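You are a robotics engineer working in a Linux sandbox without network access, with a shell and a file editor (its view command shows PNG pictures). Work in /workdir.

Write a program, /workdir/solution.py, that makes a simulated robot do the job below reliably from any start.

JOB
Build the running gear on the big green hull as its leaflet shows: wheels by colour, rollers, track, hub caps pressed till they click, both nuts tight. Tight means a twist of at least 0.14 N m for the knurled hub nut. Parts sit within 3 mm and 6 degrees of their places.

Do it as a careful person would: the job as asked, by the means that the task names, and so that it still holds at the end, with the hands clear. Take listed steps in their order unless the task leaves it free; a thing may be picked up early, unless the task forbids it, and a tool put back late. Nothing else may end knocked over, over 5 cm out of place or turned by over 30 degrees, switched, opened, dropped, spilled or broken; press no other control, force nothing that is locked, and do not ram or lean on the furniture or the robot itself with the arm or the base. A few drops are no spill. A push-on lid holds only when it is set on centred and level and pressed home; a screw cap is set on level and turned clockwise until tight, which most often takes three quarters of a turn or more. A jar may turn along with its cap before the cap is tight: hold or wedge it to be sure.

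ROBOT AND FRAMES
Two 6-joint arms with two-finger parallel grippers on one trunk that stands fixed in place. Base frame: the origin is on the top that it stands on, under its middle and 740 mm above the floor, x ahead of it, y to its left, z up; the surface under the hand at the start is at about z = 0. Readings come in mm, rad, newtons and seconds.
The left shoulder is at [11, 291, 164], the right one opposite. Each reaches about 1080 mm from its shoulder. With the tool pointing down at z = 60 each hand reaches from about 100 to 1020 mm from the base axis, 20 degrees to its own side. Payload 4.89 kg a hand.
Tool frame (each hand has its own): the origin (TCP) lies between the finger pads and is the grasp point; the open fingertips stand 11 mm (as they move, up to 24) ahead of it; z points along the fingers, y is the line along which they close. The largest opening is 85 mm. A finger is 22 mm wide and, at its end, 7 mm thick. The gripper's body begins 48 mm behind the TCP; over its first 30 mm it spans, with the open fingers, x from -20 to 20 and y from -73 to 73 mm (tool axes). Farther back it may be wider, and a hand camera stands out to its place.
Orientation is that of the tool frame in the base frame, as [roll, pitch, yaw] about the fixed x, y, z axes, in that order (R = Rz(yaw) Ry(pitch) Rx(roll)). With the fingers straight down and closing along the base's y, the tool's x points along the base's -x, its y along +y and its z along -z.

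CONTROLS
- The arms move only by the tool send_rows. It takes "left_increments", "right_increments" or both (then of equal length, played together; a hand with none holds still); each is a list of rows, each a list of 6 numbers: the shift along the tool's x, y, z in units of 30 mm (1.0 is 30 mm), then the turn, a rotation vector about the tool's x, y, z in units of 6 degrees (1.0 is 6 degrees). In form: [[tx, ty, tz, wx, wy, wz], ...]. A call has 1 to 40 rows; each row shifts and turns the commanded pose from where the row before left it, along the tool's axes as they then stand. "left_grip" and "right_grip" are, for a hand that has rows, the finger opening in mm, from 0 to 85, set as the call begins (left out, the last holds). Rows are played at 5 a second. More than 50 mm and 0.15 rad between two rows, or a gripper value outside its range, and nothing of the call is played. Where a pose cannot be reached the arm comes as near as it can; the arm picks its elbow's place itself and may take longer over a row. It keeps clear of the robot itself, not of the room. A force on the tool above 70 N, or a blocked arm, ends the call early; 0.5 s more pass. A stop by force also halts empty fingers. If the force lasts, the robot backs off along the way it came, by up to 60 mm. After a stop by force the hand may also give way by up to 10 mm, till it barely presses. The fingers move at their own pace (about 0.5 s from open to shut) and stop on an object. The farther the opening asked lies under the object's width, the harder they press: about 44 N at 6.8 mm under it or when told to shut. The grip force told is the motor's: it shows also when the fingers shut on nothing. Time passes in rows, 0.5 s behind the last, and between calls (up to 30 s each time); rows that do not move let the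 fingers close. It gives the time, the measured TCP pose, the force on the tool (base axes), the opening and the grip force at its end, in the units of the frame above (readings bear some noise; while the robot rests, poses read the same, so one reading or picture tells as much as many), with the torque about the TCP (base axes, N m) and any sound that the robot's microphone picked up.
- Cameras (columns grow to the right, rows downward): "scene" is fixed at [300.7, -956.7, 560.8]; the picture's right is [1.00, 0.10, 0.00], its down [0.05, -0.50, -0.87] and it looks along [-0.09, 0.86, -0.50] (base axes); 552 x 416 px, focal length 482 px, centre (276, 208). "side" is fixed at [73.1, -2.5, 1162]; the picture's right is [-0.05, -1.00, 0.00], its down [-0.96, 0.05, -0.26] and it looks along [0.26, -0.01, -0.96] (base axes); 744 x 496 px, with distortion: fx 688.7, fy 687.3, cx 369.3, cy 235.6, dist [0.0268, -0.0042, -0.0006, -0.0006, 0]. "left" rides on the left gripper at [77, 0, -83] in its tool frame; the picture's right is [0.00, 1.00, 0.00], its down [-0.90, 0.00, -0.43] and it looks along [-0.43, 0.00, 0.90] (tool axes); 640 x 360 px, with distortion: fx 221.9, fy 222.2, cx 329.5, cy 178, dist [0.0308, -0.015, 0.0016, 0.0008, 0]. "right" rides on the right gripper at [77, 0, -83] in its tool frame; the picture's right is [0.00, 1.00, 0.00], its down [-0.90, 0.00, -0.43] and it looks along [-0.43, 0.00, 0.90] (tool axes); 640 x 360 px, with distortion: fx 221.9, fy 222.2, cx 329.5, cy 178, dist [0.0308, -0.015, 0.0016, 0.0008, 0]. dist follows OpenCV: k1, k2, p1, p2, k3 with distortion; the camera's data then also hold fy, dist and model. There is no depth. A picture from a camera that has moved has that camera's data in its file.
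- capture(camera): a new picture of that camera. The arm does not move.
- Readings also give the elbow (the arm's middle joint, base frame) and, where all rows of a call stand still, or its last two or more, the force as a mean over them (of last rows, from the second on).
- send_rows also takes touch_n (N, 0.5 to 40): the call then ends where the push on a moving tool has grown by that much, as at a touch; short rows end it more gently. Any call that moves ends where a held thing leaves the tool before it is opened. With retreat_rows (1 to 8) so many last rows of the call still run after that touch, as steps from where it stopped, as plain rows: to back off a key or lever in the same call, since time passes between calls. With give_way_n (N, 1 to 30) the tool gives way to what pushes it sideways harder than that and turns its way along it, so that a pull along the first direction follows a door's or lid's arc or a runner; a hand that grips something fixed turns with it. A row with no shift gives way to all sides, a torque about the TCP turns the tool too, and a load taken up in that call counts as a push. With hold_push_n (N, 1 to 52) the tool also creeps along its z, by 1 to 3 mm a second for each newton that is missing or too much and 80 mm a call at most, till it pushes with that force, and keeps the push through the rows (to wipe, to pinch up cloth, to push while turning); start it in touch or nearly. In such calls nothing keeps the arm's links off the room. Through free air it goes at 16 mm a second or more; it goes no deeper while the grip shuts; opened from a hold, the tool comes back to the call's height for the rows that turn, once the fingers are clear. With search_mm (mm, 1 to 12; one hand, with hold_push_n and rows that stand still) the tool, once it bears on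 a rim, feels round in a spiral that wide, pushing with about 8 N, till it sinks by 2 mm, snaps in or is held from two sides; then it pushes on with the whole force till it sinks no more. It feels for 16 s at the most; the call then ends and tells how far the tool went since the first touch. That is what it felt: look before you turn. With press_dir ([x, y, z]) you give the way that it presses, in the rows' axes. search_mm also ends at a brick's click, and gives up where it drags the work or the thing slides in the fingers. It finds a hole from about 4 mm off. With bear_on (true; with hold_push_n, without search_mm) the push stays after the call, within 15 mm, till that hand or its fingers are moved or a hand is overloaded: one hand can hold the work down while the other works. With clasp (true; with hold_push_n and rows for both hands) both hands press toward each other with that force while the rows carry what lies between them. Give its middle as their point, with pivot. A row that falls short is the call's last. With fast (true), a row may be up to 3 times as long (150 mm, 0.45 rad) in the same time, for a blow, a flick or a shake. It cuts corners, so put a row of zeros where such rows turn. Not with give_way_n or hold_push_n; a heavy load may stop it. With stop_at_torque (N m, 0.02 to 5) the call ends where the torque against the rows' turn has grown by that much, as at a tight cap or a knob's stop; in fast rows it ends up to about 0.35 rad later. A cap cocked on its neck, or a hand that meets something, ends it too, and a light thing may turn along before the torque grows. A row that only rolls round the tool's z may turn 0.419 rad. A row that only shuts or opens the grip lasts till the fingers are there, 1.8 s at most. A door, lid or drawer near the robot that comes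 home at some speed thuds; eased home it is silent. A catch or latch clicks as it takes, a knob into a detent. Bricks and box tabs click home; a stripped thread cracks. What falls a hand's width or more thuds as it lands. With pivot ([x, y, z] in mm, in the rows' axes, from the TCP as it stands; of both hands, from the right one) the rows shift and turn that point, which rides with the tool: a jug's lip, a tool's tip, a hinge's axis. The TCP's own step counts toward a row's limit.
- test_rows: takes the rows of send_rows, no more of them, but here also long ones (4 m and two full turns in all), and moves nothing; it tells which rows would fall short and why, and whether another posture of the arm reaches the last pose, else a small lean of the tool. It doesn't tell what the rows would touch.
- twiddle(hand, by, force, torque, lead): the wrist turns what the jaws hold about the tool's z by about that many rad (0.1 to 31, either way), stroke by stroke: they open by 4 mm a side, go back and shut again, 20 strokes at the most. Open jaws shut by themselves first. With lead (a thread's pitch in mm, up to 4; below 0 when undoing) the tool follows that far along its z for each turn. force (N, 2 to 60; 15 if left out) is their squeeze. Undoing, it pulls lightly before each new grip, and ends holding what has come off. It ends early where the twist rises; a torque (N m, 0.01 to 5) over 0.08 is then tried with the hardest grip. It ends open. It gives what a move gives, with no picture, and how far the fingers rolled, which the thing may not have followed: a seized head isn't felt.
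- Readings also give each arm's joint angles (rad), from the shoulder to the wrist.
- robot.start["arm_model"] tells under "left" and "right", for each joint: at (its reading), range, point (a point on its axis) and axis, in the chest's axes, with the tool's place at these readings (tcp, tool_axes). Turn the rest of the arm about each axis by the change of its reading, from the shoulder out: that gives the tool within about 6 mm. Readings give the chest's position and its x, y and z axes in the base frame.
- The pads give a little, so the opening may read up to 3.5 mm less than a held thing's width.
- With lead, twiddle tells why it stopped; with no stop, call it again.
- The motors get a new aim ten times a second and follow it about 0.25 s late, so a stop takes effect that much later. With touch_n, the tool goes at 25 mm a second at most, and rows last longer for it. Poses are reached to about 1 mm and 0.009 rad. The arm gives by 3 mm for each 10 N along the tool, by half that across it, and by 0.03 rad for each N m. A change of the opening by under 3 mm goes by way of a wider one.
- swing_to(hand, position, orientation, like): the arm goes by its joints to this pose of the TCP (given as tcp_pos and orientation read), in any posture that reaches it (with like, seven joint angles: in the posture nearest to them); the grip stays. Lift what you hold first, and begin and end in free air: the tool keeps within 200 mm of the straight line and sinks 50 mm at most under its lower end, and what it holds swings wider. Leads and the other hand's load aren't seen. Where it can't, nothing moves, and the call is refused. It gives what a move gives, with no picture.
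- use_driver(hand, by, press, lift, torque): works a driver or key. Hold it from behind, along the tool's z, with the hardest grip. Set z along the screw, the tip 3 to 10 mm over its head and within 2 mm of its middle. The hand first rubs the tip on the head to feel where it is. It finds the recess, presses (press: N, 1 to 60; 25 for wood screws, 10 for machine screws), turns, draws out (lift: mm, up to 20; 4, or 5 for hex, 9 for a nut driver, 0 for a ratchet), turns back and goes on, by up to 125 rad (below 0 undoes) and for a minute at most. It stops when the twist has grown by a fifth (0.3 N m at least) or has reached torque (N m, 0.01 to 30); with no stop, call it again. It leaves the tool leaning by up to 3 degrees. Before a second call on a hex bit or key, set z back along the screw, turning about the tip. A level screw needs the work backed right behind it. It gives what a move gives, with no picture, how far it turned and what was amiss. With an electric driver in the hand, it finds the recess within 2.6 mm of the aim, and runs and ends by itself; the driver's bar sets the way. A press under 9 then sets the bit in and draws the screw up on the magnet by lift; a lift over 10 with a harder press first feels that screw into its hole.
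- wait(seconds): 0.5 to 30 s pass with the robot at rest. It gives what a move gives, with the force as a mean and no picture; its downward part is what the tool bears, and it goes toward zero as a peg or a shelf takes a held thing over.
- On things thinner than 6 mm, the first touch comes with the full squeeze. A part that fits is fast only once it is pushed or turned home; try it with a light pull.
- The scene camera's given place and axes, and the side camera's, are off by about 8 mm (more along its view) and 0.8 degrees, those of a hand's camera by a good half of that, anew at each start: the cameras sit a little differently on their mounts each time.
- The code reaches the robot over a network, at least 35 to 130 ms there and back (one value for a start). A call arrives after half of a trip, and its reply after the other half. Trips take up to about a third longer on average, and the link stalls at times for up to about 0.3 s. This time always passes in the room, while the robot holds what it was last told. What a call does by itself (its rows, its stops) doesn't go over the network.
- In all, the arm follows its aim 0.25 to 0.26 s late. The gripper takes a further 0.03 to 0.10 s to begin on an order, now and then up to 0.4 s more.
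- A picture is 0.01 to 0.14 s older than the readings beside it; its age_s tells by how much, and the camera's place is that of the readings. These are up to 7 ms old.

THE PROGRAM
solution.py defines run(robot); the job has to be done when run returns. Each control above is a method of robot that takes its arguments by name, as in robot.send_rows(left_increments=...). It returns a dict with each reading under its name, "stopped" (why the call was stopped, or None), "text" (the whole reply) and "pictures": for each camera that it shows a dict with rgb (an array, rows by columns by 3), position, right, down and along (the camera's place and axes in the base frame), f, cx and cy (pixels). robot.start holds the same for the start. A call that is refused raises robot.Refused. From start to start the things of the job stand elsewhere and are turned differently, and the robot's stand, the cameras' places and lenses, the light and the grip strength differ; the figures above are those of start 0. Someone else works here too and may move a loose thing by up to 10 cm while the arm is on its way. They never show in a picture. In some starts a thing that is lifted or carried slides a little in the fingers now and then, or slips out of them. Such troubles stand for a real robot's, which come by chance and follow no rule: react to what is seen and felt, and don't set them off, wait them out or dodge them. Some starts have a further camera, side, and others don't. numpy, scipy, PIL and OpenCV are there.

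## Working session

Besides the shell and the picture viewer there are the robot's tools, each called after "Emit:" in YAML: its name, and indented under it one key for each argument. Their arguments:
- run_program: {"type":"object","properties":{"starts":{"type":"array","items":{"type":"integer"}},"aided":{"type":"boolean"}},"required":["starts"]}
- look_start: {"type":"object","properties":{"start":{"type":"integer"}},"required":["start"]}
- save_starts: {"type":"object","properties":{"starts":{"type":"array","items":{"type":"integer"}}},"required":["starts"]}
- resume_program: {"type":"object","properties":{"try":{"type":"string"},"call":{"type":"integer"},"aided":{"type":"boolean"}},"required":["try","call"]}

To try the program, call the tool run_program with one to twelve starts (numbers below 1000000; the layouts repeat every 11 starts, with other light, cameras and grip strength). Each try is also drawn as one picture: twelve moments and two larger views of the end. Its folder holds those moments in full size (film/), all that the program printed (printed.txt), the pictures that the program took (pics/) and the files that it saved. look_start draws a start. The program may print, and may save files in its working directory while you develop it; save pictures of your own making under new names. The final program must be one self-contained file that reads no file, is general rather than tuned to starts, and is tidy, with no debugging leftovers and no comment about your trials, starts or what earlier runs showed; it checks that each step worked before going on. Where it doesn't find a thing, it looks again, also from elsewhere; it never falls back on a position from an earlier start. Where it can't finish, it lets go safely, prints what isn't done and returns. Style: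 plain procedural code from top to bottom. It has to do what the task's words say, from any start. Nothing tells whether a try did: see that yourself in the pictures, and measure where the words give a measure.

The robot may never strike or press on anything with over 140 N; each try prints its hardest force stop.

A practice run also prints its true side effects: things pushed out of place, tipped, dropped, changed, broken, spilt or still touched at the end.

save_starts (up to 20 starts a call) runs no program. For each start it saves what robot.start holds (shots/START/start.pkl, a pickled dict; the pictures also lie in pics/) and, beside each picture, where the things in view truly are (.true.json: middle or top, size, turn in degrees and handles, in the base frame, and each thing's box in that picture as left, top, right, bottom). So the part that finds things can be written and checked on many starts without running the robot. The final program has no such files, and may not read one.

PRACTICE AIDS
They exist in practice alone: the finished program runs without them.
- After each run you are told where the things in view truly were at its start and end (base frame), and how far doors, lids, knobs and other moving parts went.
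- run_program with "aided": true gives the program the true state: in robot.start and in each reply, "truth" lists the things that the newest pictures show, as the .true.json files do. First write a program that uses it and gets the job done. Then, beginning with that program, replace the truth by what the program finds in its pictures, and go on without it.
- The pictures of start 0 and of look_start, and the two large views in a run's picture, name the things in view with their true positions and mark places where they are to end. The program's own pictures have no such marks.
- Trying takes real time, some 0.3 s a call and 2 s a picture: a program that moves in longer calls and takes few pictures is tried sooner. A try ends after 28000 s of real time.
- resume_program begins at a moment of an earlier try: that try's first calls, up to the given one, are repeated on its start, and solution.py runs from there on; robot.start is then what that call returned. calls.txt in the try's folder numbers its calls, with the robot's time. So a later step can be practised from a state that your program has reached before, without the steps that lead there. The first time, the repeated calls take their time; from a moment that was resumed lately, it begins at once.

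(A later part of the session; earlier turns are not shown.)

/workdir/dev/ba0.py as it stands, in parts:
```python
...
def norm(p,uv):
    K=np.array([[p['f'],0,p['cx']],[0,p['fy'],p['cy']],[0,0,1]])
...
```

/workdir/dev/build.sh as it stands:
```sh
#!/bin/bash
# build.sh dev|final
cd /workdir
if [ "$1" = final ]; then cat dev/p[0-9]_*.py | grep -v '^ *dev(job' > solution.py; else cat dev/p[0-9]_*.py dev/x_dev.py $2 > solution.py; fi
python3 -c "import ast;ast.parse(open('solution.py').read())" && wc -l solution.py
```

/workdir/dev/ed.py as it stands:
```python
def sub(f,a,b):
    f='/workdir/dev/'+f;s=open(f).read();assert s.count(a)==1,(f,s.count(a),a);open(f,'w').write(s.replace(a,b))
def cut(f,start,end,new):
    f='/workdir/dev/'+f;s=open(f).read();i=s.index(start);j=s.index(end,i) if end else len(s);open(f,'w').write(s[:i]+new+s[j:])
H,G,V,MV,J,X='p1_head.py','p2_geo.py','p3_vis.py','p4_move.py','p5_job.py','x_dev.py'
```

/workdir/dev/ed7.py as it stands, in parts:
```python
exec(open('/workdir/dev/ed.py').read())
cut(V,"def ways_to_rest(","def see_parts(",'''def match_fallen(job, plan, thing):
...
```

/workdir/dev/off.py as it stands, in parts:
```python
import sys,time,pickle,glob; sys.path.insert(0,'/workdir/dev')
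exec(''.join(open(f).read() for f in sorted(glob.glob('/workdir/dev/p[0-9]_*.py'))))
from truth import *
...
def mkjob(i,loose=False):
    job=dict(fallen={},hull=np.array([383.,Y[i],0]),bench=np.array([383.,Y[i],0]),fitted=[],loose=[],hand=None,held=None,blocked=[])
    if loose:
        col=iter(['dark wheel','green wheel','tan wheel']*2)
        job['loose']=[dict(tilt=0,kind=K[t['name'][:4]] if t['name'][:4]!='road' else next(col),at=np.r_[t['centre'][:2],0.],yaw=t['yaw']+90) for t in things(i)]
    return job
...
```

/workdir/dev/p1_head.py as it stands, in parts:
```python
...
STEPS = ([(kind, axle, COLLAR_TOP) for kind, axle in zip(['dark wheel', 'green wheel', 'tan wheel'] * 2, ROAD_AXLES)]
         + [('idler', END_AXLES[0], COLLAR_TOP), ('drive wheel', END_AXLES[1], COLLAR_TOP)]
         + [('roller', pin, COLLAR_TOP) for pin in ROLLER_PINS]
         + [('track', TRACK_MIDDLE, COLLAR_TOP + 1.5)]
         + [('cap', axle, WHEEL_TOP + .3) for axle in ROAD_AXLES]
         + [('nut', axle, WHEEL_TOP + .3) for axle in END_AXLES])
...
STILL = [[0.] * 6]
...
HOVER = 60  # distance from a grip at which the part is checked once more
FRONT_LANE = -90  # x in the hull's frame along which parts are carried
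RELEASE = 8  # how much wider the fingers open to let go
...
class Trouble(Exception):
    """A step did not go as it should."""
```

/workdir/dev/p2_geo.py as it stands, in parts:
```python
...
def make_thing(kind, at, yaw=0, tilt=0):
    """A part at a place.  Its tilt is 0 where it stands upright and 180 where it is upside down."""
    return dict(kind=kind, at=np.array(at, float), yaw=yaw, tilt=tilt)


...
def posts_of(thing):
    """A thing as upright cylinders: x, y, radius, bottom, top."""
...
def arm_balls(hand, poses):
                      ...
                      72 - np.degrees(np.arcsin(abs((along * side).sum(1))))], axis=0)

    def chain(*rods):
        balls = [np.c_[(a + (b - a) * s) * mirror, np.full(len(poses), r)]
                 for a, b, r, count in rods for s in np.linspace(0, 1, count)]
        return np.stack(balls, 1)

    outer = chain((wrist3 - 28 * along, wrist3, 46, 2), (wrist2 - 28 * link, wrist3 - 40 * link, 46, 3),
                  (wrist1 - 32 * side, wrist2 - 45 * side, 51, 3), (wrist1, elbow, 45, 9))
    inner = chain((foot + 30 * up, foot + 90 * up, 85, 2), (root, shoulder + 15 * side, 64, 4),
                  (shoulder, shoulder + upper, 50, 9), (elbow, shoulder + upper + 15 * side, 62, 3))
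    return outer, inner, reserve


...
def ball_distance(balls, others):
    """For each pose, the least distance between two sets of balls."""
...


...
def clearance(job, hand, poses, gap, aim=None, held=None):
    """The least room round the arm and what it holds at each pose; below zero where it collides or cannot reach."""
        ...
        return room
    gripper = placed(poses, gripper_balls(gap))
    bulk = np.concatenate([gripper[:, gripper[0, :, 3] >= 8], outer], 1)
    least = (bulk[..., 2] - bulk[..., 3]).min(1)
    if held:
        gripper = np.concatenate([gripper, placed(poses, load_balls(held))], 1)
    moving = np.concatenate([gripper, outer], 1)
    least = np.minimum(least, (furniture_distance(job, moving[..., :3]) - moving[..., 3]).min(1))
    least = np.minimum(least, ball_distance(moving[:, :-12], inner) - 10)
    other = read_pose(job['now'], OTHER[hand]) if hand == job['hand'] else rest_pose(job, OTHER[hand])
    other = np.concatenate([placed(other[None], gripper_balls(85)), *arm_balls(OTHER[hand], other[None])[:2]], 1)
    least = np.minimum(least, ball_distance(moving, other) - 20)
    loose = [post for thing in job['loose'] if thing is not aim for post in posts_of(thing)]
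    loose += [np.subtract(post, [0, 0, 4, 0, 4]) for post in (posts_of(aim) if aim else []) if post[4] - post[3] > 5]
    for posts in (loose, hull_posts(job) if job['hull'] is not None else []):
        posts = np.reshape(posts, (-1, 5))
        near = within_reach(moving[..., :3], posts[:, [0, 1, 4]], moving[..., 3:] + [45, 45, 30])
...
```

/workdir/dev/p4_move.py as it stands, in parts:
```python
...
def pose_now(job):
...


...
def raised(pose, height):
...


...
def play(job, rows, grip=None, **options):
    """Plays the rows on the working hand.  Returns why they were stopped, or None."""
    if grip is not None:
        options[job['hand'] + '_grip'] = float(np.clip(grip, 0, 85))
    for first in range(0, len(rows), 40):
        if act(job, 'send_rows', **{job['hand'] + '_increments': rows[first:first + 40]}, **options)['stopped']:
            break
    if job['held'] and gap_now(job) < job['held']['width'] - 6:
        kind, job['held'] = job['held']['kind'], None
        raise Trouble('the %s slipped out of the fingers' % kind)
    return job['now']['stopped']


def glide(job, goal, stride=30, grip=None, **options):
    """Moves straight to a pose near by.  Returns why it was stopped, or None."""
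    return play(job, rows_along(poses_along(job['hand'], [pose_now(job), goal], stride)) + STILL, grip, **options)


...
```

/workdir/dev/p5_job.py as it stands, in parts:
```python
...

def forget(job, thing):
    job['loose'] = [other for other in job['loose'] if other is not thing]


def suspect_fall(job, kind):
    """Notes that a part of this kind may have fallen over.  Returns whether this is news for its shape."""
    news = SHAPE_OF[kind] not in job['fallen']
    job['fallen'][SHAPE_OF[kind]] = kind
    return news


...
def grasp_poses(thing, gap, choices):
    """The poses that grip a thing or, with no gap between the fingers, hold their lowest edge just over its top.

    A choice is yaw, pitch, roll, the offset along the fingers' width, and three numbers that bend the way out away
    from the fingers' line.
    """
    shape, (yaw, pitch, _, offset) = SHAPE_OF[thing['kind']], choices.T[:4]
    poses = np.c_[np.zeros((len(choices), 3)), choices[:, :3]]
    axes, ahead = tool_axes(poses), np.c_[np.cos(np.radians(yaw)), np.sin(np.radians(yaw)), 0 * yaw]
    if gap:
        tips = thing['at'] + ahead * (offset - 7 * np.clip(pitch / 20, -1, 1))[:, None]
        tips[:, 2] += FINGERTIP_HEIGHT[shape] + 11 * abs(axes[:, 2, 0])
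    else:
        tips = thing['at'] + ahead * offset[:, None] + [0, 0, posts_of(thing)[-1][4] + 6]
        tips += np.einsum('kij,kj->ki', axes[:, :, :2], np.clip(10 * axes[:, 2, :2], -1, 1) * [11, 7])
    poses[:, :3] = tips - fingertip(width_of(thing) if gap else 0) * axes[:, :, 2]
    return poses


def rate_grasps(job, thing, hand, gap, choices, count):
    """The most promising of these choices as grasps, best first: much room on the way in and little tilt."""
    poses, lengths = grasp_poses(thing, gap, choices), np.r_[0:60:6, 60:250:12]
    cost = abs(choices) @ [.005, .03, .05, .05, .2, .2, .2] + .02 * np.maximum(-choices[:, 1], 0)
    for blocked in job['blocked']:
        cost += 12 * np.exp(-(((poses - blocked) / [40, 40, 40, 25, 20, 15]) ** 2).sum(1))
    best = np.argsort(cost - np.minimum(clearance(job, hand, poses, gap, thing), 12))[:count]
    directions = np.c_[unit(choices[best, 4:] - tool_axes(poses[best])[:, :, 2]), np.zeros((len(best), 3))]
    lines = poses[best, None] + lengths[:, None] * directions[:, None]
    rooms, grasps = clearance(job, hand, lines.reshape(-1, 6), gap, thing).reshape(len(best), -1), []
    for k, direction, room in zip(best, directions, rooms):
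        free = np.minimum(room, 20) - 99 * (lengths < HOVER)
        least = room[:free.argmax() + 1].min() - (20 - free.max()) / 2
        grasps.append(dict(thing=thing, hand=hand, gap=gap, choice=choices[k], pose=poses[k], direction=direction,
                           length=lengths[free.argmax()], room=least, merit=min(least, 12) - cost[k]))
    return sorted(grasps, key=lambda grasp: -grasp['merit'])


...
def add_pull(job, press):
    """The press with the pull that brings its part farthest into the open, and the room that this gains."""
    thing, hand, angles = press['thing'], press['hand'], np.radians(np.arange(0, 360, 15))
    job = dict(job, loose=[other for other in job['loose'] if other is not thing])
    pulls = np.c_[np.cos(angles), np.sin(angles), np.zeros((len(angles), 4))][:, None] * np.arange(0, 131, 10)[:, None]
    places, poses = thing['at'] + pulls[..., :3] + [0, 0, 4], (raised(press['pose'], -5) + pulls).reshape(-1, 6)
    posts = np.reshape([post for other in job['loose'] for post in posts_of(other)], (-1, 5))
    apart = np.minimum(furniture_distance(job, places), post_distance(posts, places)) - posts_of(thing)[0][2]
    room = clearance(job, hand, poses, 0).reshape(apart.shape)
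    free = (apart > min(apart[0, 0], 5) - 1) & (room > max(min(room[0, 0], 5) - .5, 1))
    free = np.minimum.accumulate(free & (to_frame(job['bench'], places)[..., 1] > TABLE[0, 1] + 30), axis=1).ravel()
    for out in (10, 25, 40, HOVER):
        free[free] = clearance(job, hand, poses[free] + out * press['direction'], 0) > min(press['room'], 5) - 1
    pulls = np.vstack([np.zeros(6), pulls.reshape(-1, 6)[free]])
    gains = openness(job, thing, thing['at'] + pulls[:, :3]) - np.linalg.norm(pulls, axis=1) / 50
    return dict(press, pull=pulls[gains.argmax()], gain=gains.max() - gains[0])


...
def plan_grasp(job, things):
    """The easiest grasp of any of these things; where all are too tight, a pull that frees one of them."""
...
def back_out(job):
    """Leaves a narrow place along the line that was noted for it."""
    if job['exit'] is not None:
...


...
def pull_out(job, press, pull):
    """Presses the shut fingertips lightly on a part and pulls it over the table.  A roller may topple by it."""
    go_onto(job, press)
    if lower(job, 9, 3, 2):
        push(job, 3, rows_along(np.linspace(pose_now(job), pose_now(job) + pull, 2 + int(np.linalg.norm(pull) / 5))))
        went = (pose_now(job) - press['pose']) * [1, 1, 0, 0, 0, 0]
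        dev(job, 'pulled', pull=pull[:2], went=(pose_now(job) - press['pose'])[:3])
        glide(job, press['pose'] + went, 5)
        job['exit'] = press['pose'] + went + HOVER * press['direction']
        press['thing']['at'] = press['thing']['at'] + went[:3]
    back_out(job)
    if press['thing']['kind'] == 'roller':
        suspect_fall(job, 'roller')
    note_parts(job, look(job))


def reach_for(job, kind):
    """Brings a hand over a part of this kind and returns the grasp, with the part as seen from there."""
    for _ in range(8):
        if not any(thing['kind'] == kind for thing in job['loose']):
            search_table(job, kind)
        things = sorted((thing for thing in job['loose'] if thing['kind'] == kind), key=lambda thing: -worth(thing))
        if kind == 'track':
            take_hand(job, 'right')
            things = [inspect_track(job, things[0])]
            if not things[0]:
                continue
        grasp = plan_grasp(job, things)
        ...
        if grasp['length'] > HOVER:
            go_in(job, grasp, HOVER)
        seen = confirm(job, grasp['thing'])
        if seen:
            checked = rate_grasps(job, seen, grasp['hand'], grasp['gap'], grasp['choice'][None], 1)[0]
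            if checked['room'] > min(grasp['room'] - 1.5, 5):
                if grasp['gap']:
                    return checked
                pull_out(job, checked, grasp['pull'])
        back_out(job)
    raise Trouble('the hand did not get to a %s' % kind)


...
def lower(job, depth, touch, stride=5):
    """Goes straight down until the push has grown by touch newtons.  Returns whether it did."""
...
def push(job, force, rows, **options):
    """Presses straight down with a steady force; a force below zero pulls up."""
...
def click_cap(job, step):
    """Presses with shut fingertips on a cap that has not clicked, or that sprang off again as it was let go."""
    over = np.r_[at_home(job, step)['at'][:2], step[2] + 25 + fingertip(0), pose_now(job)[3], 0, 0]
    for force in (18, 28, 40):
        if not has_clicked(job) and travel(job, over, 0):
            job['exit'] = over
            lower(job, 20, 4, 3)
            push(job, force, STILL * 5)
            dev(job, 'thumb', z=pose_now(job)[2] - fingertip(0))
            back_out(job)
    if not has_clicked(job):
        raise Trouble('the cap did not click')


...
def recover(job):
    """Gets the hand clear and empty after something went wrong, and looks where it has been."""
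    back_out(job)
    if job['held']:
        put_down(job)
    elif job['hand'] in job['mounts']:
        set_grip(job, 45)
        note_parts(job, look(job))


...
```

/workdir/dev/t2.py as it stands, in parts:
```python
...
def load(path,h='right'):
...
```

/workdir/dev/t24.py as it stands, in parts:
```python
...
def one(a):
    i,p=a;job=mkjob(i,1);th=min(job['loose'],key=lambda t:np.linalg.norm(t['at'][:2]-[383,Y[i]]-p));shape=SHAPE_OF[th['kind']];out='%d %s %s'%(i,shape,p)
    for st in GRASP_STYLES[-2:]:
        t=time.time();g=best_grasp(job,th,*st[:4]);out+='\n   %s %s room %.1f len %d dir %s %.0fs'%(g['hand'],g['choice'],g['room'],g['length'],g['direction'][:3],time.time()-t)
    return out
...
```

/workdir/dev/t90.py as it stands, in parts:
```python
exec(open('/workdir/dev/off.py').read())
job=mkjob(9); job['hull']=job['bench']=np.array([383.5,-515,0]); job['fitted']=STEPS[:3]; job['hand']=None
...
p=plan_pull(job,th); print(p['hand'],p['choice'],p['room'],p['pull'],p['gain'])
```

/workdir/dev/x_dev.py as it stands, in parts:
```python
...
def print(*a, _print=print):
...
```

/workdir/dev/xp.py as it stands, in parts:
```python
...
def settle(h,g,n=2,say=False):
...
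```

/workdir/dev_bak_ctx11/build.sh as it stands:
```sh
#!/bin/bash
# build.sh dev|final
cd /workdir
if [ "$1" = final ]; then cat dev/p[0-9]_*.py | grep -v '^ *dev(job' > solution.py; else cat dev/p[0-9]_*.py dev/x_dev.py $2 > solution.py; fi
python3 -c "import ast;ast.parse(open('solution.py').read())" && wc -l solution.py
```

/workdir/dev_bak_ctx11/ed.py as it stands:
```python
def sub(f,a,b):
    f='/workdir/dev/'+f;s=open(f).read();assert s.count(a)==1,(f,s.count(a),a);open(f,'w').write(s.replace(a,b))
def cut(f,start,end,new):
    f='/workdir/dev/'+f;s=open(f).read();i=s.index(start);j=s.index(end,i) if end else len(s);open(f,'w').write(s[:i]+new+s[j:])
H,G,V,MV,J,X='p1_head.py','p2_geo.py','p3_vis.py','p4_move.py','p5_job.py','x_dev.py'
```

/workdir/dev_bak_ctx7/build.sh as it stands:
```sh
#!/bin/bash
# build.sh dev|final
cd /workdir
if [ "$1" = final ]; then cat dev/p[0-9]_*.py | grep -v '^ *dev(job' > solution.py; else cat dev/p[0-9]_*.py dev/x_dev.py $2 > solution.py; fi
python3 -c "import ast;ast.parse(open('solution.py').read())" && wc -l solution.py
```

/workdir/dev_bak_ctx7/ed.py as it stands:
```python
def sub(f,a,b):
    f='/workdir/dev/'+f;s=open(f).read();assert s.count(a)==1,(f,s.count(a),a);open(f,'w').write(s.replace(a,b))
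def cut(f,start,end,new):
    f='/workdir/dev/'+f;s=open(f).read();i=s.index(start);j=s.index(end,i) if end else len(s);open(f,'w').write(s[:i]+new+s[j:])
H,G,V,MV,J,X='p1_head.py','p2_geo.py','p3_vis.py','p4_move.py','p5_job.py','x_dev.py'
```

```bash
cd /workdir; cat dev/t90.py; python3 - <<'E'
exec(open('/workdir/dev/ed.py').read())
sub(G,"(wrist1 - 32 * side, wrist2 - 45 * side, 51, 3), (wrist1, elbow, 45, 9))","(wrist1 - 28 * side, wrist2 - 49 * side, 55, 5), (wrist1, elbow, 45, 9))")
sub(G,"ball_distance(moving[:, :-12], inner)","ball_distance(moving[:, :-14], inner)")
sub(MV,'''        raise Trouble('the %s slipped out of the fingers' % kind)
    return job['now']['stopped']''','''        raise Trouble('the %s slipped out of the fingers' % kind)
    stopped = job['now']['stopped']
    if stopped and ('was blocked' in stopped or 'passed its limit' in stopped):
        job['blocked'].append(pose_now(job))
        raise Trouble('the arm met something')
    return stopped''')
sub(J,'''def suspect_fall(job, kind):''','''def without(job, thing):
    """The job as it would be if this thing were not on the table."""
    return dict(job, loose=[other for other in job['loose'] if other is not thing])


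def suspect_fall(job, kind):''')
sub(J,'''def forget(job, thing):
    job['loose'] = [other for other in job['loose'] if other is not thing]


def without(job, thing):
    """The job as it would be if this thing were not on the table."""
    return dict(job, loose=[other for other in job['loose'] if other is not thing])
''','''def without(job, thing):
    """The job as it would be if this thing were not on the table."""
    return dict(job, loose=[other for other in job['loose'] if other is not thing])


def forget(job, thing):
    job.update(without(job, thing))
''')
sub(J,'''    job = dict(job, loose=[other for other in job['loose'] if other is not thing])
    pulls =''','''    job = without(job, thing)
    pulls =''')
sub(J,'''    for k, direction, room in zip(best, directions, rooms):''','''    if not gap:
        rooms[:, 0] = np.minimum(rooms[:, 0], clearance(without(job, thing), hand, raised(poses[best], -ABOVE), 0))
    for k, direction, room in zip(best, directions, rooms):''')
sub(J,"posts_of(thing)[-1][4] + 6]","posts_of(thing)[-1][4] + ABOVE]")
sub(J,"    if lower(job, 9, 3, 2):","    if lower(job, ABOVE + 3, 3, 2):")
sub(H,"FRONT_LANE = -90","ABOVE = 6  # height over a part from which the shut fingertips feel down to press on it\nFRONT_LANE = -90")
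sub(J,'''    """Brings a hand over a part of this kind and returns the grasp, with the part as seen from there."""
''','''    """Brings a hand over a part of this kind and returns the grasp, with the part as seen from there."""
    pulled_from = []
''')
sub(J,'''                pull_out(job, checked, grasp['pull'])''','''                if any(np.linalg.norm(seen['at'] - place) < 5 for place in pulled_from):
                    job['blocked'].append(checked['pose'])
                pulled_from.append(seen['at'])
                pull_out(job, checked, grasp['pull'])''')
sub(J,'''            lower(job, 20, 4, 3)
            push(job, force, STILL * 5)''','''            settle(job, over, 1)
            lower(job, 9, 4, 3)
            push(job, 8, STILL * 5)
            push(job, force, STILL * 5)''')
sub(J,'''and looks where it has been."""
    back_out(job)
''','''and looks where it has been."""
    way_out, job['exit'] = job['exit'], None
    if way_out is not None:
        glide(job, way_out, 15)
''')
E
cat > dev/t95.py <<'E'
# t95.py DIR : non-trivial plans in all layouts
import sys
src=open('/workdir/dev/off.py').read().replace("/workdir/dev/p[0-9]","/workdir/%s/p[0-9]"%sys.argv[1]); exec(src); np.set_printoptions(precision=0)
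for i in list(range(11))+[75]:
    job=mkjob(i%11,True); job['fitted']=[]
    if i==75:
        job['hull']=job['bench']=np.array([383.,-515,0]); job['loose']=[make_thing('dark wheel',[505,-326,0])]; job['fitted']=STEPS[:3]
    for step in STEPS[3:4] if i==75 else STEPS:
        things=[t for t in job['loose'] if t['kind']==step[0]]
        if things:
            t=time.time()
            try:
                g=plan_grasp(job,things)
                if g['room']<6 or not g['gap']: print(i,step[0],g['thing']['at'][:2],g['hand'][0],'grip' if g['gap'] else 'pull %s gain %.0f'%(g['pull'][:2],g['gain']),g['choice'][:3],'room %.1f'%g['room'],'%.0fs'%(time.time()-t),flush=True)
                forget(job,g['thing'])
            except Trouble as e: print(i,step[0],e,flush=True); forget(job,things[0])
        job['fitted']=job['fitted']+[step]
E
export OMP_NUM_THREADS=1 OPENBLAS_NUM_THREADS=1; (timeout 560 python3 dev/t95.py dev_bak_ctx11 > /tmp/old.txt 2>&1 &) ; timeout 560 python3 dev/t95.py dev > /tmp/new.txt 2>&1; sleep 3; cat /tmp/old.txt; echo; cat /tmp/new.txt
```

```text
exec(open('/workdir/dev/off.py').read())
job=mkjob(9); job['hull']=job['bench']=np.array([383.5,-515,0]); job['fitted']=STEPS[:3]; job['hand']=None
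P=lambda k,x,y:dict(make_thing(k,[x,y,0]),match=.9,range=100,names=[k])
job['loose']=[P('dark wheel',505,-326),P('green wheel',353,-252),P('idler',678,-252),P('drive wheel',573,-177),P('tan wheel',128,-181)]
th=job['loose'][0]
for st in GRASP_STYLES+[('left',range(-30,51,10),11,6),('right',range(-60,81,10),11,6),('left',range(-60,81,10),11,6)]:
    g=best_grasp(job,th,*st[:3]); print(st,g['choice'],round(g['room'],1))
p=plan_pull(job,th); print(p['hand'],p['choice'],p['room'],p['pull'],p['gain'])
0 dark wheel [507.  42.] r pull [-23.  87.] gain 27 [-10. -30. -30.] room 9.1 3s
0 tan wheel [165. 268.] r pull [ 23. -87.] gain 81 [-50.  50.  30.] room 11.9 3s
0 roller [ 480. -253.] r pull [  -0. -110.] gain 23 [ 23. -17.  30.] room 8.8 3s
Traceback (most recent call last):
  File "/workdir/dev/t95.py", line 5, in <module>
    job=mkjob(i%11,True); job['fitted']=[]
  File "<string>", line 18, in mkjob
TypeError: 'list' object is not callable

0 dark wheel [507.  42.] r pull [-23.  87.] gain 27 [-10. -30. -30.] room 9.1 3s
0 tan wheel [165. 268.] r pull [ 23. -87.] gain 81 [-50.  50.  30.] room 11.9 4s
0 roller [ 480. -253.] r pull [  -0. -110.] gain 23 [ 20. -16.  30.] room 7.9 4s
Traceback (most recent call last):
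  File "/workdir/dev/t95.py", line 5, in <module>
    job=mkjob(i%11,True); job['fitted']=[]
  File "<string>", line 18, in mkjob
TypeError: 'list' object is not callable
```

```bash
cd /workdir; sed -i 's/things=\[t/ts=[t/; s/if things:/if ts:/; s/plan_grasp(job,things)/plan_grasp(job,ts)/; s/things\[0\])/ts[0])/' dev/t95.py; export OMP_NUM_THREADS=1 OPENBLAS_NUM_THREADS=1; timeout 560 python3 dev/t95.py dev_bak_ctx11 > /tmp/old.txt 2>&1 & timeout 560 python3 dev/t95.py dev > /tmp/new.txt 2>&1; wait; cat /tmp/old.txt; echo; cat /tmp/new.txt
```

```text
0 dark wheel [507.  42.] r pull [-23.  87.] gain 27 [-10. -30. -30.] room 9.1 4s
0 tan wheel [165. 268.] r pull [ 23. -87.] gain 81 [-50.  50.  30.] room 11.9 4s
0 roller [ 480. -253.] r pull [  -0. -110.] gain 23 [ 23. -17.  30.] room 8.8 4s
2 idler [622. 209.] r pull [-110.    0.] gain 76 [170.  50.  30.] room 9.2 3s
4 roller [ 516. -379.] r pull [-23. -87.] gain 31 [  0. -30.  30.] room 10.8 3s
4 cap [ 165. -390.] r pull [113. -65.] gain 37 [-10.  70.  15.] room 9.2 2s
5 idler [648. 159.] r pull [-130.    0.] gain 87 [130.  60.   0.] room 10.8 3s
7 dark wheel [514.  49.] r pull [-18.  68.] gain 23 [  0. -30. -30.] room 12.1 3s
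9 idler [ 678. -252.] r pull [-43.  25.] gain 27 [-70. -20.  15.] room 11.6 3s
10 roller [ 510. -287.] r pull [-21. -77.] gain 25 [  0. -20.  30.] room 12.0 4s
75 dark wheel [ 505. -326.] r pull [-16.  58.] gain 19 [-10. -20. -15.] room 11.6 3s

0 dark wheel [507.  42.] r pull [-23.  87.] gain 27 [-10. -30. -30.] room 9.1 4s
0 tan wheel [165. 268.] r pull [ 23. -87.] gain 81 [-50.  50.  30.] room 11.9 4s
0 roller [ 480. -253.] r pull [  -0. -110.] gain 23 [ 20. -16.  30.] room 7.9 5s
2 idler [622. 209.] r pull [-110.    0.] gain 78 [170.  54.  30.] room 8.6 3s
4 roller [ 516. -379.] r pull [-23. -87.] gain 31 [  0. -30.  30.] room 10.8 4s
4 cap [ 165. -390.] r pull [113. -65.] gain 37 [-10.  70.  15.] room 8.6 2s
5 idler [648. 159.] r pull [-130.    0.] gain 89 [130.  60.   0.] room 10.8 3s
7 dark wheel [514.  49.] r pull [-18.  68.] gain 23 [-10. -30. -30.] room 9.6 4s
9 idler [ 678. -252.] r pull [-52.  30.] gain 31 [-70. -20.  15.] room 11.6 3s
10 roller [ 510. -287.] r pull [-21. -77.] gain 25 [  0. -20.  30.] room 12.0 4s
75 dark wheel [ 505. -326.] r pull [-16.  58.] gain 19 [-20. -20. -15.] room 10.8 3s
```

```bash
cd /workdir; dev/build.sh final; python3 dev/lint.py; awk 'length>120' solution.py; cp solution.py final_v3.py; md5sum solution.py; diff final_v2.py solution.py | grep -c '^[<>]'
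```

```text
1796 solution.py
unused top ['run']
no doc []
1796 lines
072d724a67f5845768b77137d777def5  solution.py
44
```

Emit:
run_program:
  starts: [74,75]

```text
start 74: the program ran to its end; ended at 964 s after 525 calls; force stops 0; side effects: none; picture: runs/030_start74/film.png
truly, at the start (base frame, mm): road wheel middle [343.0, -170.0, 10.0], turned -99.0 degrees; road wheel middle [190.0, -289.0, 10.0], turned -76.0 degrees; road wheel middle [417.0, -146.0, 10.0], turned -115.0 degrees; road wheel middle [434.0, -225.0, 10.0], turned -102.0 degrees; road wheel middle [300.0, -233.0, 10.0], turned -87.0 degrees; road wheel middle [225.0, -163.0, 10.0], turned 20.0 degrees; idler wheel middle [561.0, -201.0, 10.0], turned -78.0 degrees; toothed drive wheel middle [485.0, -73.0, 10.0], turned 65.0 degrees; return roller middle [467.0, -809.0, 10.0], turned -56.0 degrees; return roller middle [285.0, -774.0, 10.0], turned 167.0 degrees; return roller middle [491.0, -873.0, 10.0], turned 27.0 degrees; moulded track middle [273.0, -477.0, 9.0], turned -91.0 degrees; hub cap middle [126.0, -779.0, 6.0], turned 50.0 degrees; hub cap middle [195.0, -847.0, 6.0], turned 156.0 degrees; hub cap middle [265.0, -857.0, 6.0], turned -122.0 degrees; hub cap middle [283.0, -736.0, 6.0], turned 140.0 degrees
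truly, at the end (base frame, mm): road wheel middle [383.0, -387.0, 162.0], turned -80.0 degrees; road wheel middle [382.0, -591.0, 162.0], turned -159.0 degrees; road wheel middle [382.0, -642.0, 162.0], turned -67.0 degrees; road wheel middle [382.0, -540.0, 162.0], turned -51.0 degrees; road wheel middle [383.0, -438.0, 162.0], turned -57.0 degrees; road wheel middle [383.0, -489.0, 162.0], turned 89.0 degrees; idler wheel middle [405.0, -341.0, 162.0], turned -57.0 degrees; toothed drive wheel middle [404.0, -688.0, 162.0], turned 84.0 degrees; return roller middle [413.0, -515.0, 162.0], turned -56.0 degrees; return roller middle [414.0, -413.0, 162.0], turned -134.0 degrees; return roller middle [414.0, -616.0, 162.0], turned 28.0 degrees; moulded track middle [394.0, -515.0, 163.0], turned -90.0 degrees; hub cap middle [382.0, -591.0, 178.0], turned 71.0 degrees; hub cap middle [383.0, -540.0, 178.0], turned 176.0 degrees; hub cap middle [382.0, -643.0, 178.0], turned -101.0 degrees; hub cap middle [383.0, -387.0, 178.0], turned 140.0 degrees
The running gear is built.

start 75: the program ran to its end; ended at 1431 s after 1047 calls; force stops 0; side effects: hub nut on the floor; picture: runs/030_start75/film.png
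truly, at the start (base frame, mm): road wheel middle [336.0, -140.0, 10.0], turned 16.0 degrees; road wheel middle [268.0, -224.0, 10.0], turned -109.0 degrees; road wheel middle [470.0, -93.0, 10.0], turned 40.0 degrees; road wheel middle [504.0, -232.0, 10.0], turned -105.0 degrees; road wheel middle [353.0, -252.0, 10.0], turned -1.0 degrees; road wheel middle [128.0, -181.0, 10.0], turned 34.0 degrees; idler wheel middle [678.0, -252.0, 10.0], turned -51.0 degrees; toothed drive wheel middle [573.0, -177.0, 10.0], turned -75.0 degrees; return roller middle [295.0, -741.0, 10.0], turned 135.0 degrees; return roller middle [395.0, -790.0, 10.0], turned -100.0 degrees; return roller middle [448.0, -864.0, 10.0], turned 138.0 degrees; moulded track middle [231.0, -496.0, 9.0], turned -94.0 degrees; hub cap middle [148.0, -715.0, 6.0], turned 65.0 degrees; hub cap middle [238.0, -813.0, 6.0], turned -54.0 degrees; hub cap middle [104.0, -843.0, 6.0], turned 95.0 degrees; hub cap middle [314.0, -624.0, 6.0], turned 41.0 degrees
truly, at the end (base frame, mm): road wheel middle [383.0, -541.0, 162.0], turned 67.0 degrees; road wheel middle [383.0, -439.0, 162.0], turned -59.0 degrees; road wheel middle [383.0, -490.0, 162.0], turned -10.0 degrees; road wheel middle [383.0, -388.0, 162.0], turned -95.0 degrees; road wheel middle [384.0, -592.0, 162.0], turned -41.0 degrees; road wheel middle [384.0, -643.0, 162.0], turned 83.0 degrees; idler wheel middle [405.0, -342.0, 162.0], turned 19.0 degrees; toothed drive wheel middle [405.0, -689.0, 162.0], turned -90.0 degrees; return roller middle [414.0, -413.0, 162.0], turned 136.0 degrees; return roller middle [414.0, -617.0, 162.0], turned -100.0 degrees; return roller middle [414.0, -516.0, 162.0], turned 138.0 degrees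; moulded track middle [395.0, -515.0, 163.0], turned -90.0 degrees; hub cap middle [383.0, -541.0, 178.0], turned 103.0 degrees; hub cap middle [383.0, -439.0, 178.0], turned -34.0 degrees; hub cap middle [383.0, -592.0, 178.0], turned 116.0 degrees; hub cap middle [383.0, -644.0, 178.0], turned 60.0 degrees
Trying again: the fingers did not close on the cap.
Trying again: the nut slipped out of the fingers.
Trying again: no nut was found.
Trying again: no nut was found.
Trying again: no nut was found.
Trying again: no nut was found.
Trying again: no nut was found.
Trying again: no nut was found.
Trying again: no nut was found.
Trying again: no nut was found.
Trying again: no nut was found.
Trying again: no nut was found.
Trying again: no nut was found.
Trying again: no nut was found.
Stopped: the nut could not be fitted.
Not fitted: nut.
```

```bash
cd /workdir; cat dev/t89.py; ls runs/030_start75/pics | grep png | wc -l; python3 - <<'E'
import glob,json,numpy as np
for f in sorted(glob.glob('/workdir/runs/030_start75/pics/*.json'))[72:100]:
    j=json.load(open(f)); print(f[-18:],np.round(j['position']),np.round(j['along'],1))
E
```

```text
exec(open('/workdir/dev/off.py').read())
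fs=sorted(glob.glob(sys.argv[1]+'/pics/*.png'),key=lambda f:int(f.split('/')[-1].split('_')[0]))[int(sys.argv[2]):int(sys.argv[3])]
ims=[]
for f in fs:
    v=pic_view(f,40); a=cv2.resize(v['rgb'][::-1,::-1,::-1].copy(),(480,270))
    cv2.putText(a,'%s %s'%(f.split('/')[-1][:-4],v['pose'].round().astype(int)),(3,14),0,.45,(0,0,255)); ims.append(a)
while len(ims)%4: ims.append(0*ims[0])
cv2.imwrite('/tmp/a.png',np.vstack([np.hstack(ims[i:i+4]) for i in range(0,len(ims),4)]))
236
ics/215_right.json [ 600. -154.  154.] [ 0.5 -0.6 -0.7]
ics/226_right.json [ 551. -124.  155.] [ 0.5 -0.6 -0.7]
ics/230_right.json [ 582. -163.  172.] [ 0.3 -0.3 -0.9]
ics/241_right.json [ 332. -369.  314.] [ 0.4  0.1 -0.9]
ics/251_right.json [ 331. -368.  310.] [ 0.4  0.1 -0.9]
ics/256_right.json [ 495. -178.  172.] [ 0.4 -0.  -0.9]
ics/267_right.json [ 332. -666.  311.] [ 0.4 -0.1 -0.9]
ics/279_right.json [ 332. -663.  313.] [ 0.4 -0.1 -0.9]
ics/286_right.json [ 332. -663.  308.] [ 0.4 -0.1 -0.9]
ics/290_right.json [ 218. -739.  174.] [ 0.4 -0.  -0.9]
ics/301_right.json [ 337. -413.  313.] [ 0.4 -0.  -0.9]
ics/308_right.json [ 337. -415.  310.] [ 0.4 -0.  -0.9]
ics/313_right.json [ 370. -865.  174.] [ 0.4  0.  -0.9]
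ics/323_right.json [ 337. -515.  314.] [ 0.4  0.  -0.9]
ics/332_right.json [ 335. -515.  307.] [ 0.4 -0.  -0.9]
ics/337_right.json [ 318. -790.  173.] [ 0.4  0.  -0.9]
ics/345_right.json [ 337. -617.  314.] [ 0.4  0.  -0.9]
ics/353_right.json [ 335. -617.  308.] [ 0.4  0.  -0.9]
ics/356_right.json [ 232. -496.  238.] [ 0. -0. -1.]
ics/364_right.json [ 231. -496.  239.] [ 0. -0. -1.]
ics/368_right.json [ 226. -534.  188.] [ 0.   0.1 -1. ]
ics/380_right.json [ 393. -523.  356.] [ 0.   0.1 -1. ]
ics/386_right.json [ 394. -521.  337.] [ 0.   0.1 -1. ]
ics/391_right.json [ 243. -804.  170.] [ 0.4  0.  -0.9]
ics/400_right.json [ 306. -386.  309.] [ 0.4  0.  -0.9]
ics/413_right.json [ 164. -812.  168.] [ 0.4  0.  -0.9]
ics/421_right.json [ 310. -465.  310.] [ 0.4  0.1 -0.9]
ics/432_right.json [  70. -716.  171.] [ 0.4  0.  -0.9]
```

View /workdir/runs/030_start75/film.png

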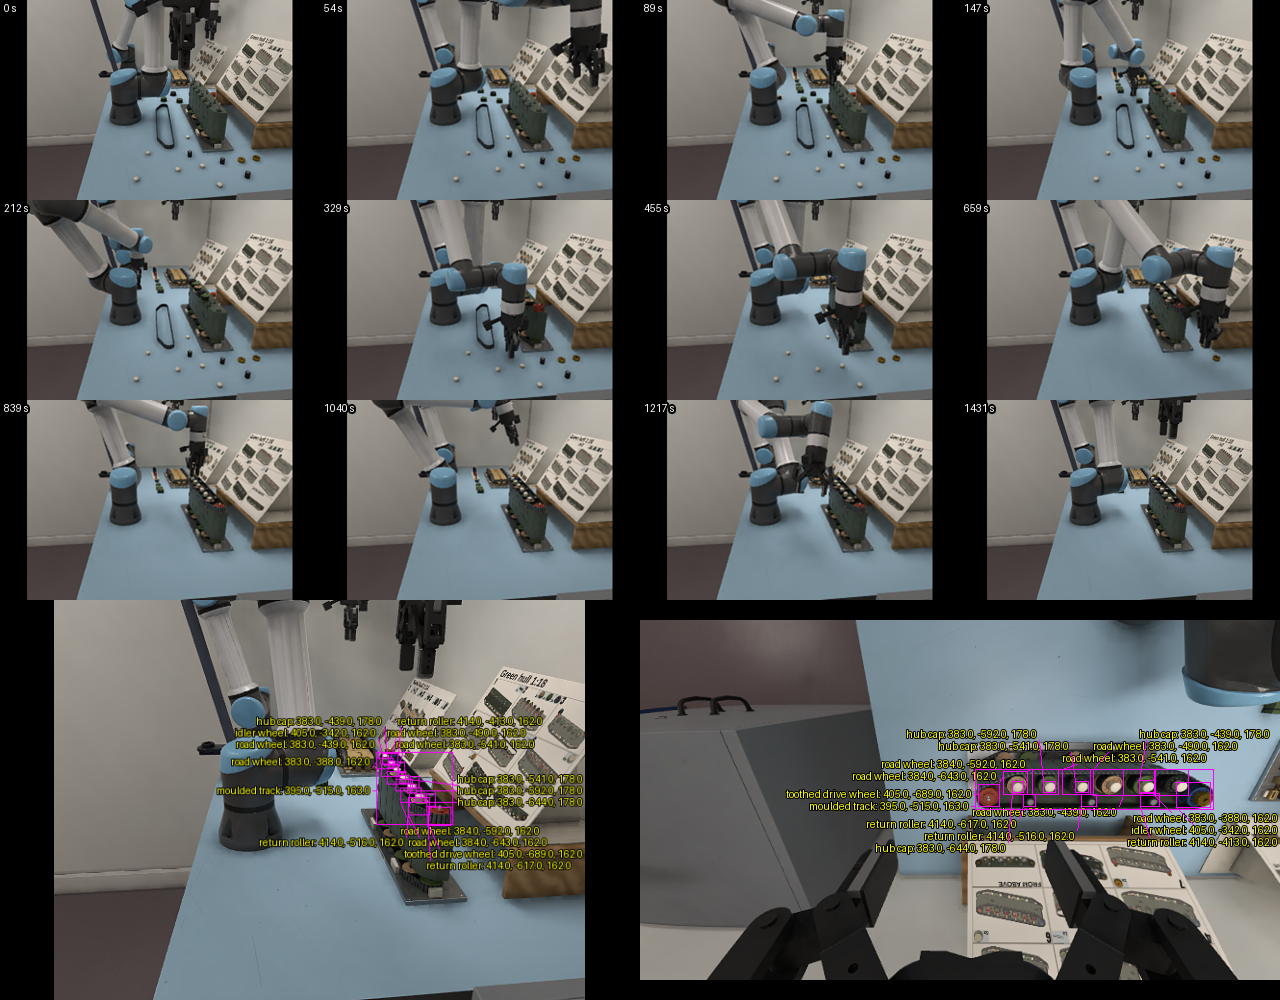

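```bash
cd /workdir; python3 - <<'E'
import glob,json,numpy as np
fs=sorted(glob.glob('/workdir/runs/030_start75/pics/*.json'),key=lambda f:int(f.split('/')[-1].split('_')[0]))
for i,f in enumerate(fs):
    n=int(f.split('/')[-1].split('_')[0])
    if 520<n<680: j=json.load(open(f)); print(i,n,np.round(j['position']),end=' | ')
E
echo; awk '$1>530 && $1<680 {printf "%s:%s:%s ", $1,$2,substr($4,1,2)}' runs/030_start75/calls.txt
```

```text
76 528 [ 296. -674.  296.] | 77 538 [ 388. -788.  169.] | 78 549 [ 357. -400.  326.] | 79 554 [ 453. -822.  170.] | 80 561 [ 455. -403.  327.] | 81 587 [ 312. -266.  382.] | 82 590 [ 350. -195.  395.] | 83 593 [ 219. -217.  396.] | 84 597 [ 278. -515.  402.] | 85 600 [ 381. -816.  394.] | 86 603 [ 392. -795.  368.] | 87 606 [ 493. -713.  343.] | 88 609 [ 491. -319.  343.] | 89 612 [ 210. -702.  325.] | 90 616 [ 187. -365.  324.] | 91 619 [ 437. -242.  288.] | 92 625 [ 442. -835.  289.] | 93 627 [ 442. -835.  289.] | 94 633 [ 313. -267.  385.] | 95 636 [ 350. -196.  396.] | 96 639 [ 220. -214.  396.] | 97 642 [ 277. -513.  404.] | 98 645 [ 382. -817.  394.] | 99 648 [ 392. -795.  369.] | 100 651 [ 492. -712.  343.] | 101 654 [ 492. -319.  344.] | 102 657 [ 210. -703.  323.] | 103 660 [ 186. -367.  326.] | 104 663 [ 438. -242.  290.] | 105 669 [ 441. -835.  288.] | 106 671 [ 441. -835.  288.] | 107 678 [ 313. -264.  381.] | 
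531:838.9:tw 532:840.3:se 533:840.3:te 534:843.1:se 535:843.1:ca 536:843.4:te 537:845.1:se 538:845.1:ca 539:845.4:te 540:846.9:se 541:847.0:ca 542:847.3:te 543:849.8:se 544:850.8:se 545:850.8:ca 546:851.2:te 547:854.1:se 548:854.1:ca 549:854.3:te 550:855.7:se 551:855.7:ca 552:855.9:te 553:859.4:se 554:859.5:ca 555:859.6:te 556:865.4:se 557:865.4:ca 558:865.6:te 559:870.9:se 560:871.0:ca 561:871.2:te 562:874.0:se 563:874.9:se 564:875.0:ca 565:875.3:te 566:878.5:se 567:878.5:ca 568:878.9:te 569:878.9:te 570:886.1:se 571:887.0:se 572:887.1:ca 573:888.3:se 574:888.3:ca 575:888.5:te 576:888.6:te 577:888.6:te 578:888.7:te 579:893.8:se 580:893.9:ca 581:894.1:te 582:895.6:se 583:895.7:ca 584:895.9:te 585:897.4:se 586:897.5:ca 587:897.8:te 588:900.3:se 589:900.3:ca 590:900.6:te 591:903.3:se 592:903.4:ca 593:903.6:te 594:905.0:se 595:905.0:ca 596:905.2:te 597:908.8:se 598:908.8:ca 599:909.0:te 600:914.7:se 601:914.8:ca 602:914.9:te 603:920.3:se 604:920.3:ca 605:920.5:te 606:923.3:se 607:923.3:ca 608:923.6:te 609:926.8:se 610:926.8:ca 611:927.2:te 612:927.2:te 613:934.2:se 614:935.1:se 615:935.2:ca 616:936.4:se 617:936.5:ca 618:936.6:te 619:936.7:te 620:936.7:te 621:936.8:te 622:941.9:se 623:942.9:se 624:942.9:ca 625:943.1:te 626:944.7:se 627:944.7:ca 628:944.9:te 629:946.5:se 630:946.5:ca 631:946.9:te 632:949.4:se 633:949.5:ca 634:949.8:te 635:952.7:se 636:952.7:ca 637:952.9:te 638:954.2:se 639:954.3:ca 640:954.4:te 641:958.0:se 642:958.0:ca 643:958.2:te 644:963.9:se 645:963.9:ca 646:964.1:te 647:969.5:se 648:969.5:ca 649:969.7:te 650:972.5:se 651:972.5:ca 652:972.8:te 653:976.2:se 654:976.2:ca 655:976.5:te 656:976.6:te 657:983.8:se 658:983.8:ca 659:985.2:se 660:985.3:ca 661:985.4:te 662:985.5:te 663:985.5:te 664:985.6:te 665:985.6:te 666:990.8:se 667:990.8:ca 668:991.1:te 669:992.8:se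 670:992.9:ca 671:993.1:te 672:994.6:se 673:994.7:ca 674:995.0:te 675:997.5:se 676:997.6:ca 677:997.9:te 678:1000.8:se 679:1000.8:ca 
```

```bash
cd /workdir; awk '$1>440 && $1<535 {printf "%s:%s:%s ", $1,$2,substr($4,1,2)}' runs/030_start75/calls.txt; python3 - <<'E'
import glob,json,numpy as np
fs=sorted(glob.glob('/workdir/runs/030_start75/pics/*.json'),key=lambda f:int(f.split('/')[-1].split('_')[0]))
caps=[l.split()[0] for l in open('/workdir/runs/030_start75/calls.txt') if 'capture' in l]
print(len(fs),len(caps)); print([(i,f.split('/')[-1][:3]) for i,f in enumerate(fs)][:6], caps[70:80])
E
python3 dev/t89.py runs/030_start75 77 89
```

```text
441:583.9:se 442:585.4:se 443:587.4:se 444:589.0:se 445:589.4:te 446:593.7:se 447:593.8:te 448:593.8:ca 449:595.2:se 450:596.3:se 451:599.4:se 452:600.6:se 453:601.7:se 454:603.3:se 455:603.4:te 456:607.4:se 457:607.4:ca 458:608.5:se 459:609.7:se 460:610.8:se 461:612.0:se 462:614.7:se 463:616.2:se 464:617.8:se 465:619.3:se 466:620.9:se 467:621.4:te 468:624.3:se 469:624.4:te 470:624.4:ca 471:625.8:se 472:627.0:se 473:628.1:se 474:629.3:se 475:632.4:se 476:633.6:se 477:635.1:se 478:635.2:te 479:637.6:se 480:637.6:ca 481:638.8:se 482:641.1:se 483:642.6:se 484:644.2:se 485:645.8:se 486:647.3:se 487:647.6:te 488:650.6:se 489:650.6:te 490:650.6:ca 491:654.0:se 492:655.1:se 493:656.3:se 494:657.6:se 495:659.4:se 496:659.5:te 497:659.5:te 498:665.2:se 499:666.4:se 500:666.4:ca 501:666.8:te 502:672.0:se 503:672.0:te 504:673.3:se 505:673.3:ca 506:676.7:se 507:677.9:se 508:679.0:se 509:680.8:se 510:680.9:te 511:686.2:se 512:686.3:ca 513:687.9:se 514:689.0:se 515:690.1:se 516:691.3:se 517:692.5:se 518:694.2:se 519:697.5:se 520:701.3:se 521:702.9:se 522:704.4:se 523:708.6:se 524:709.7:se 525:710.9:se 526:712.0:se 527:713.1:se 528:714.7:se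 529:715.9:se 530:775.2:tw 531:838.9:tw 532:840.3:se 533:840.3:te 534:843.1:se 236 232
[(0, '000'), (1, '000'), (2, '000'), (3, '000'), (4, '006'), (5, '010')] ['457', '470', '480', '490', '500', '505', '512', '535', '538', '541']
```

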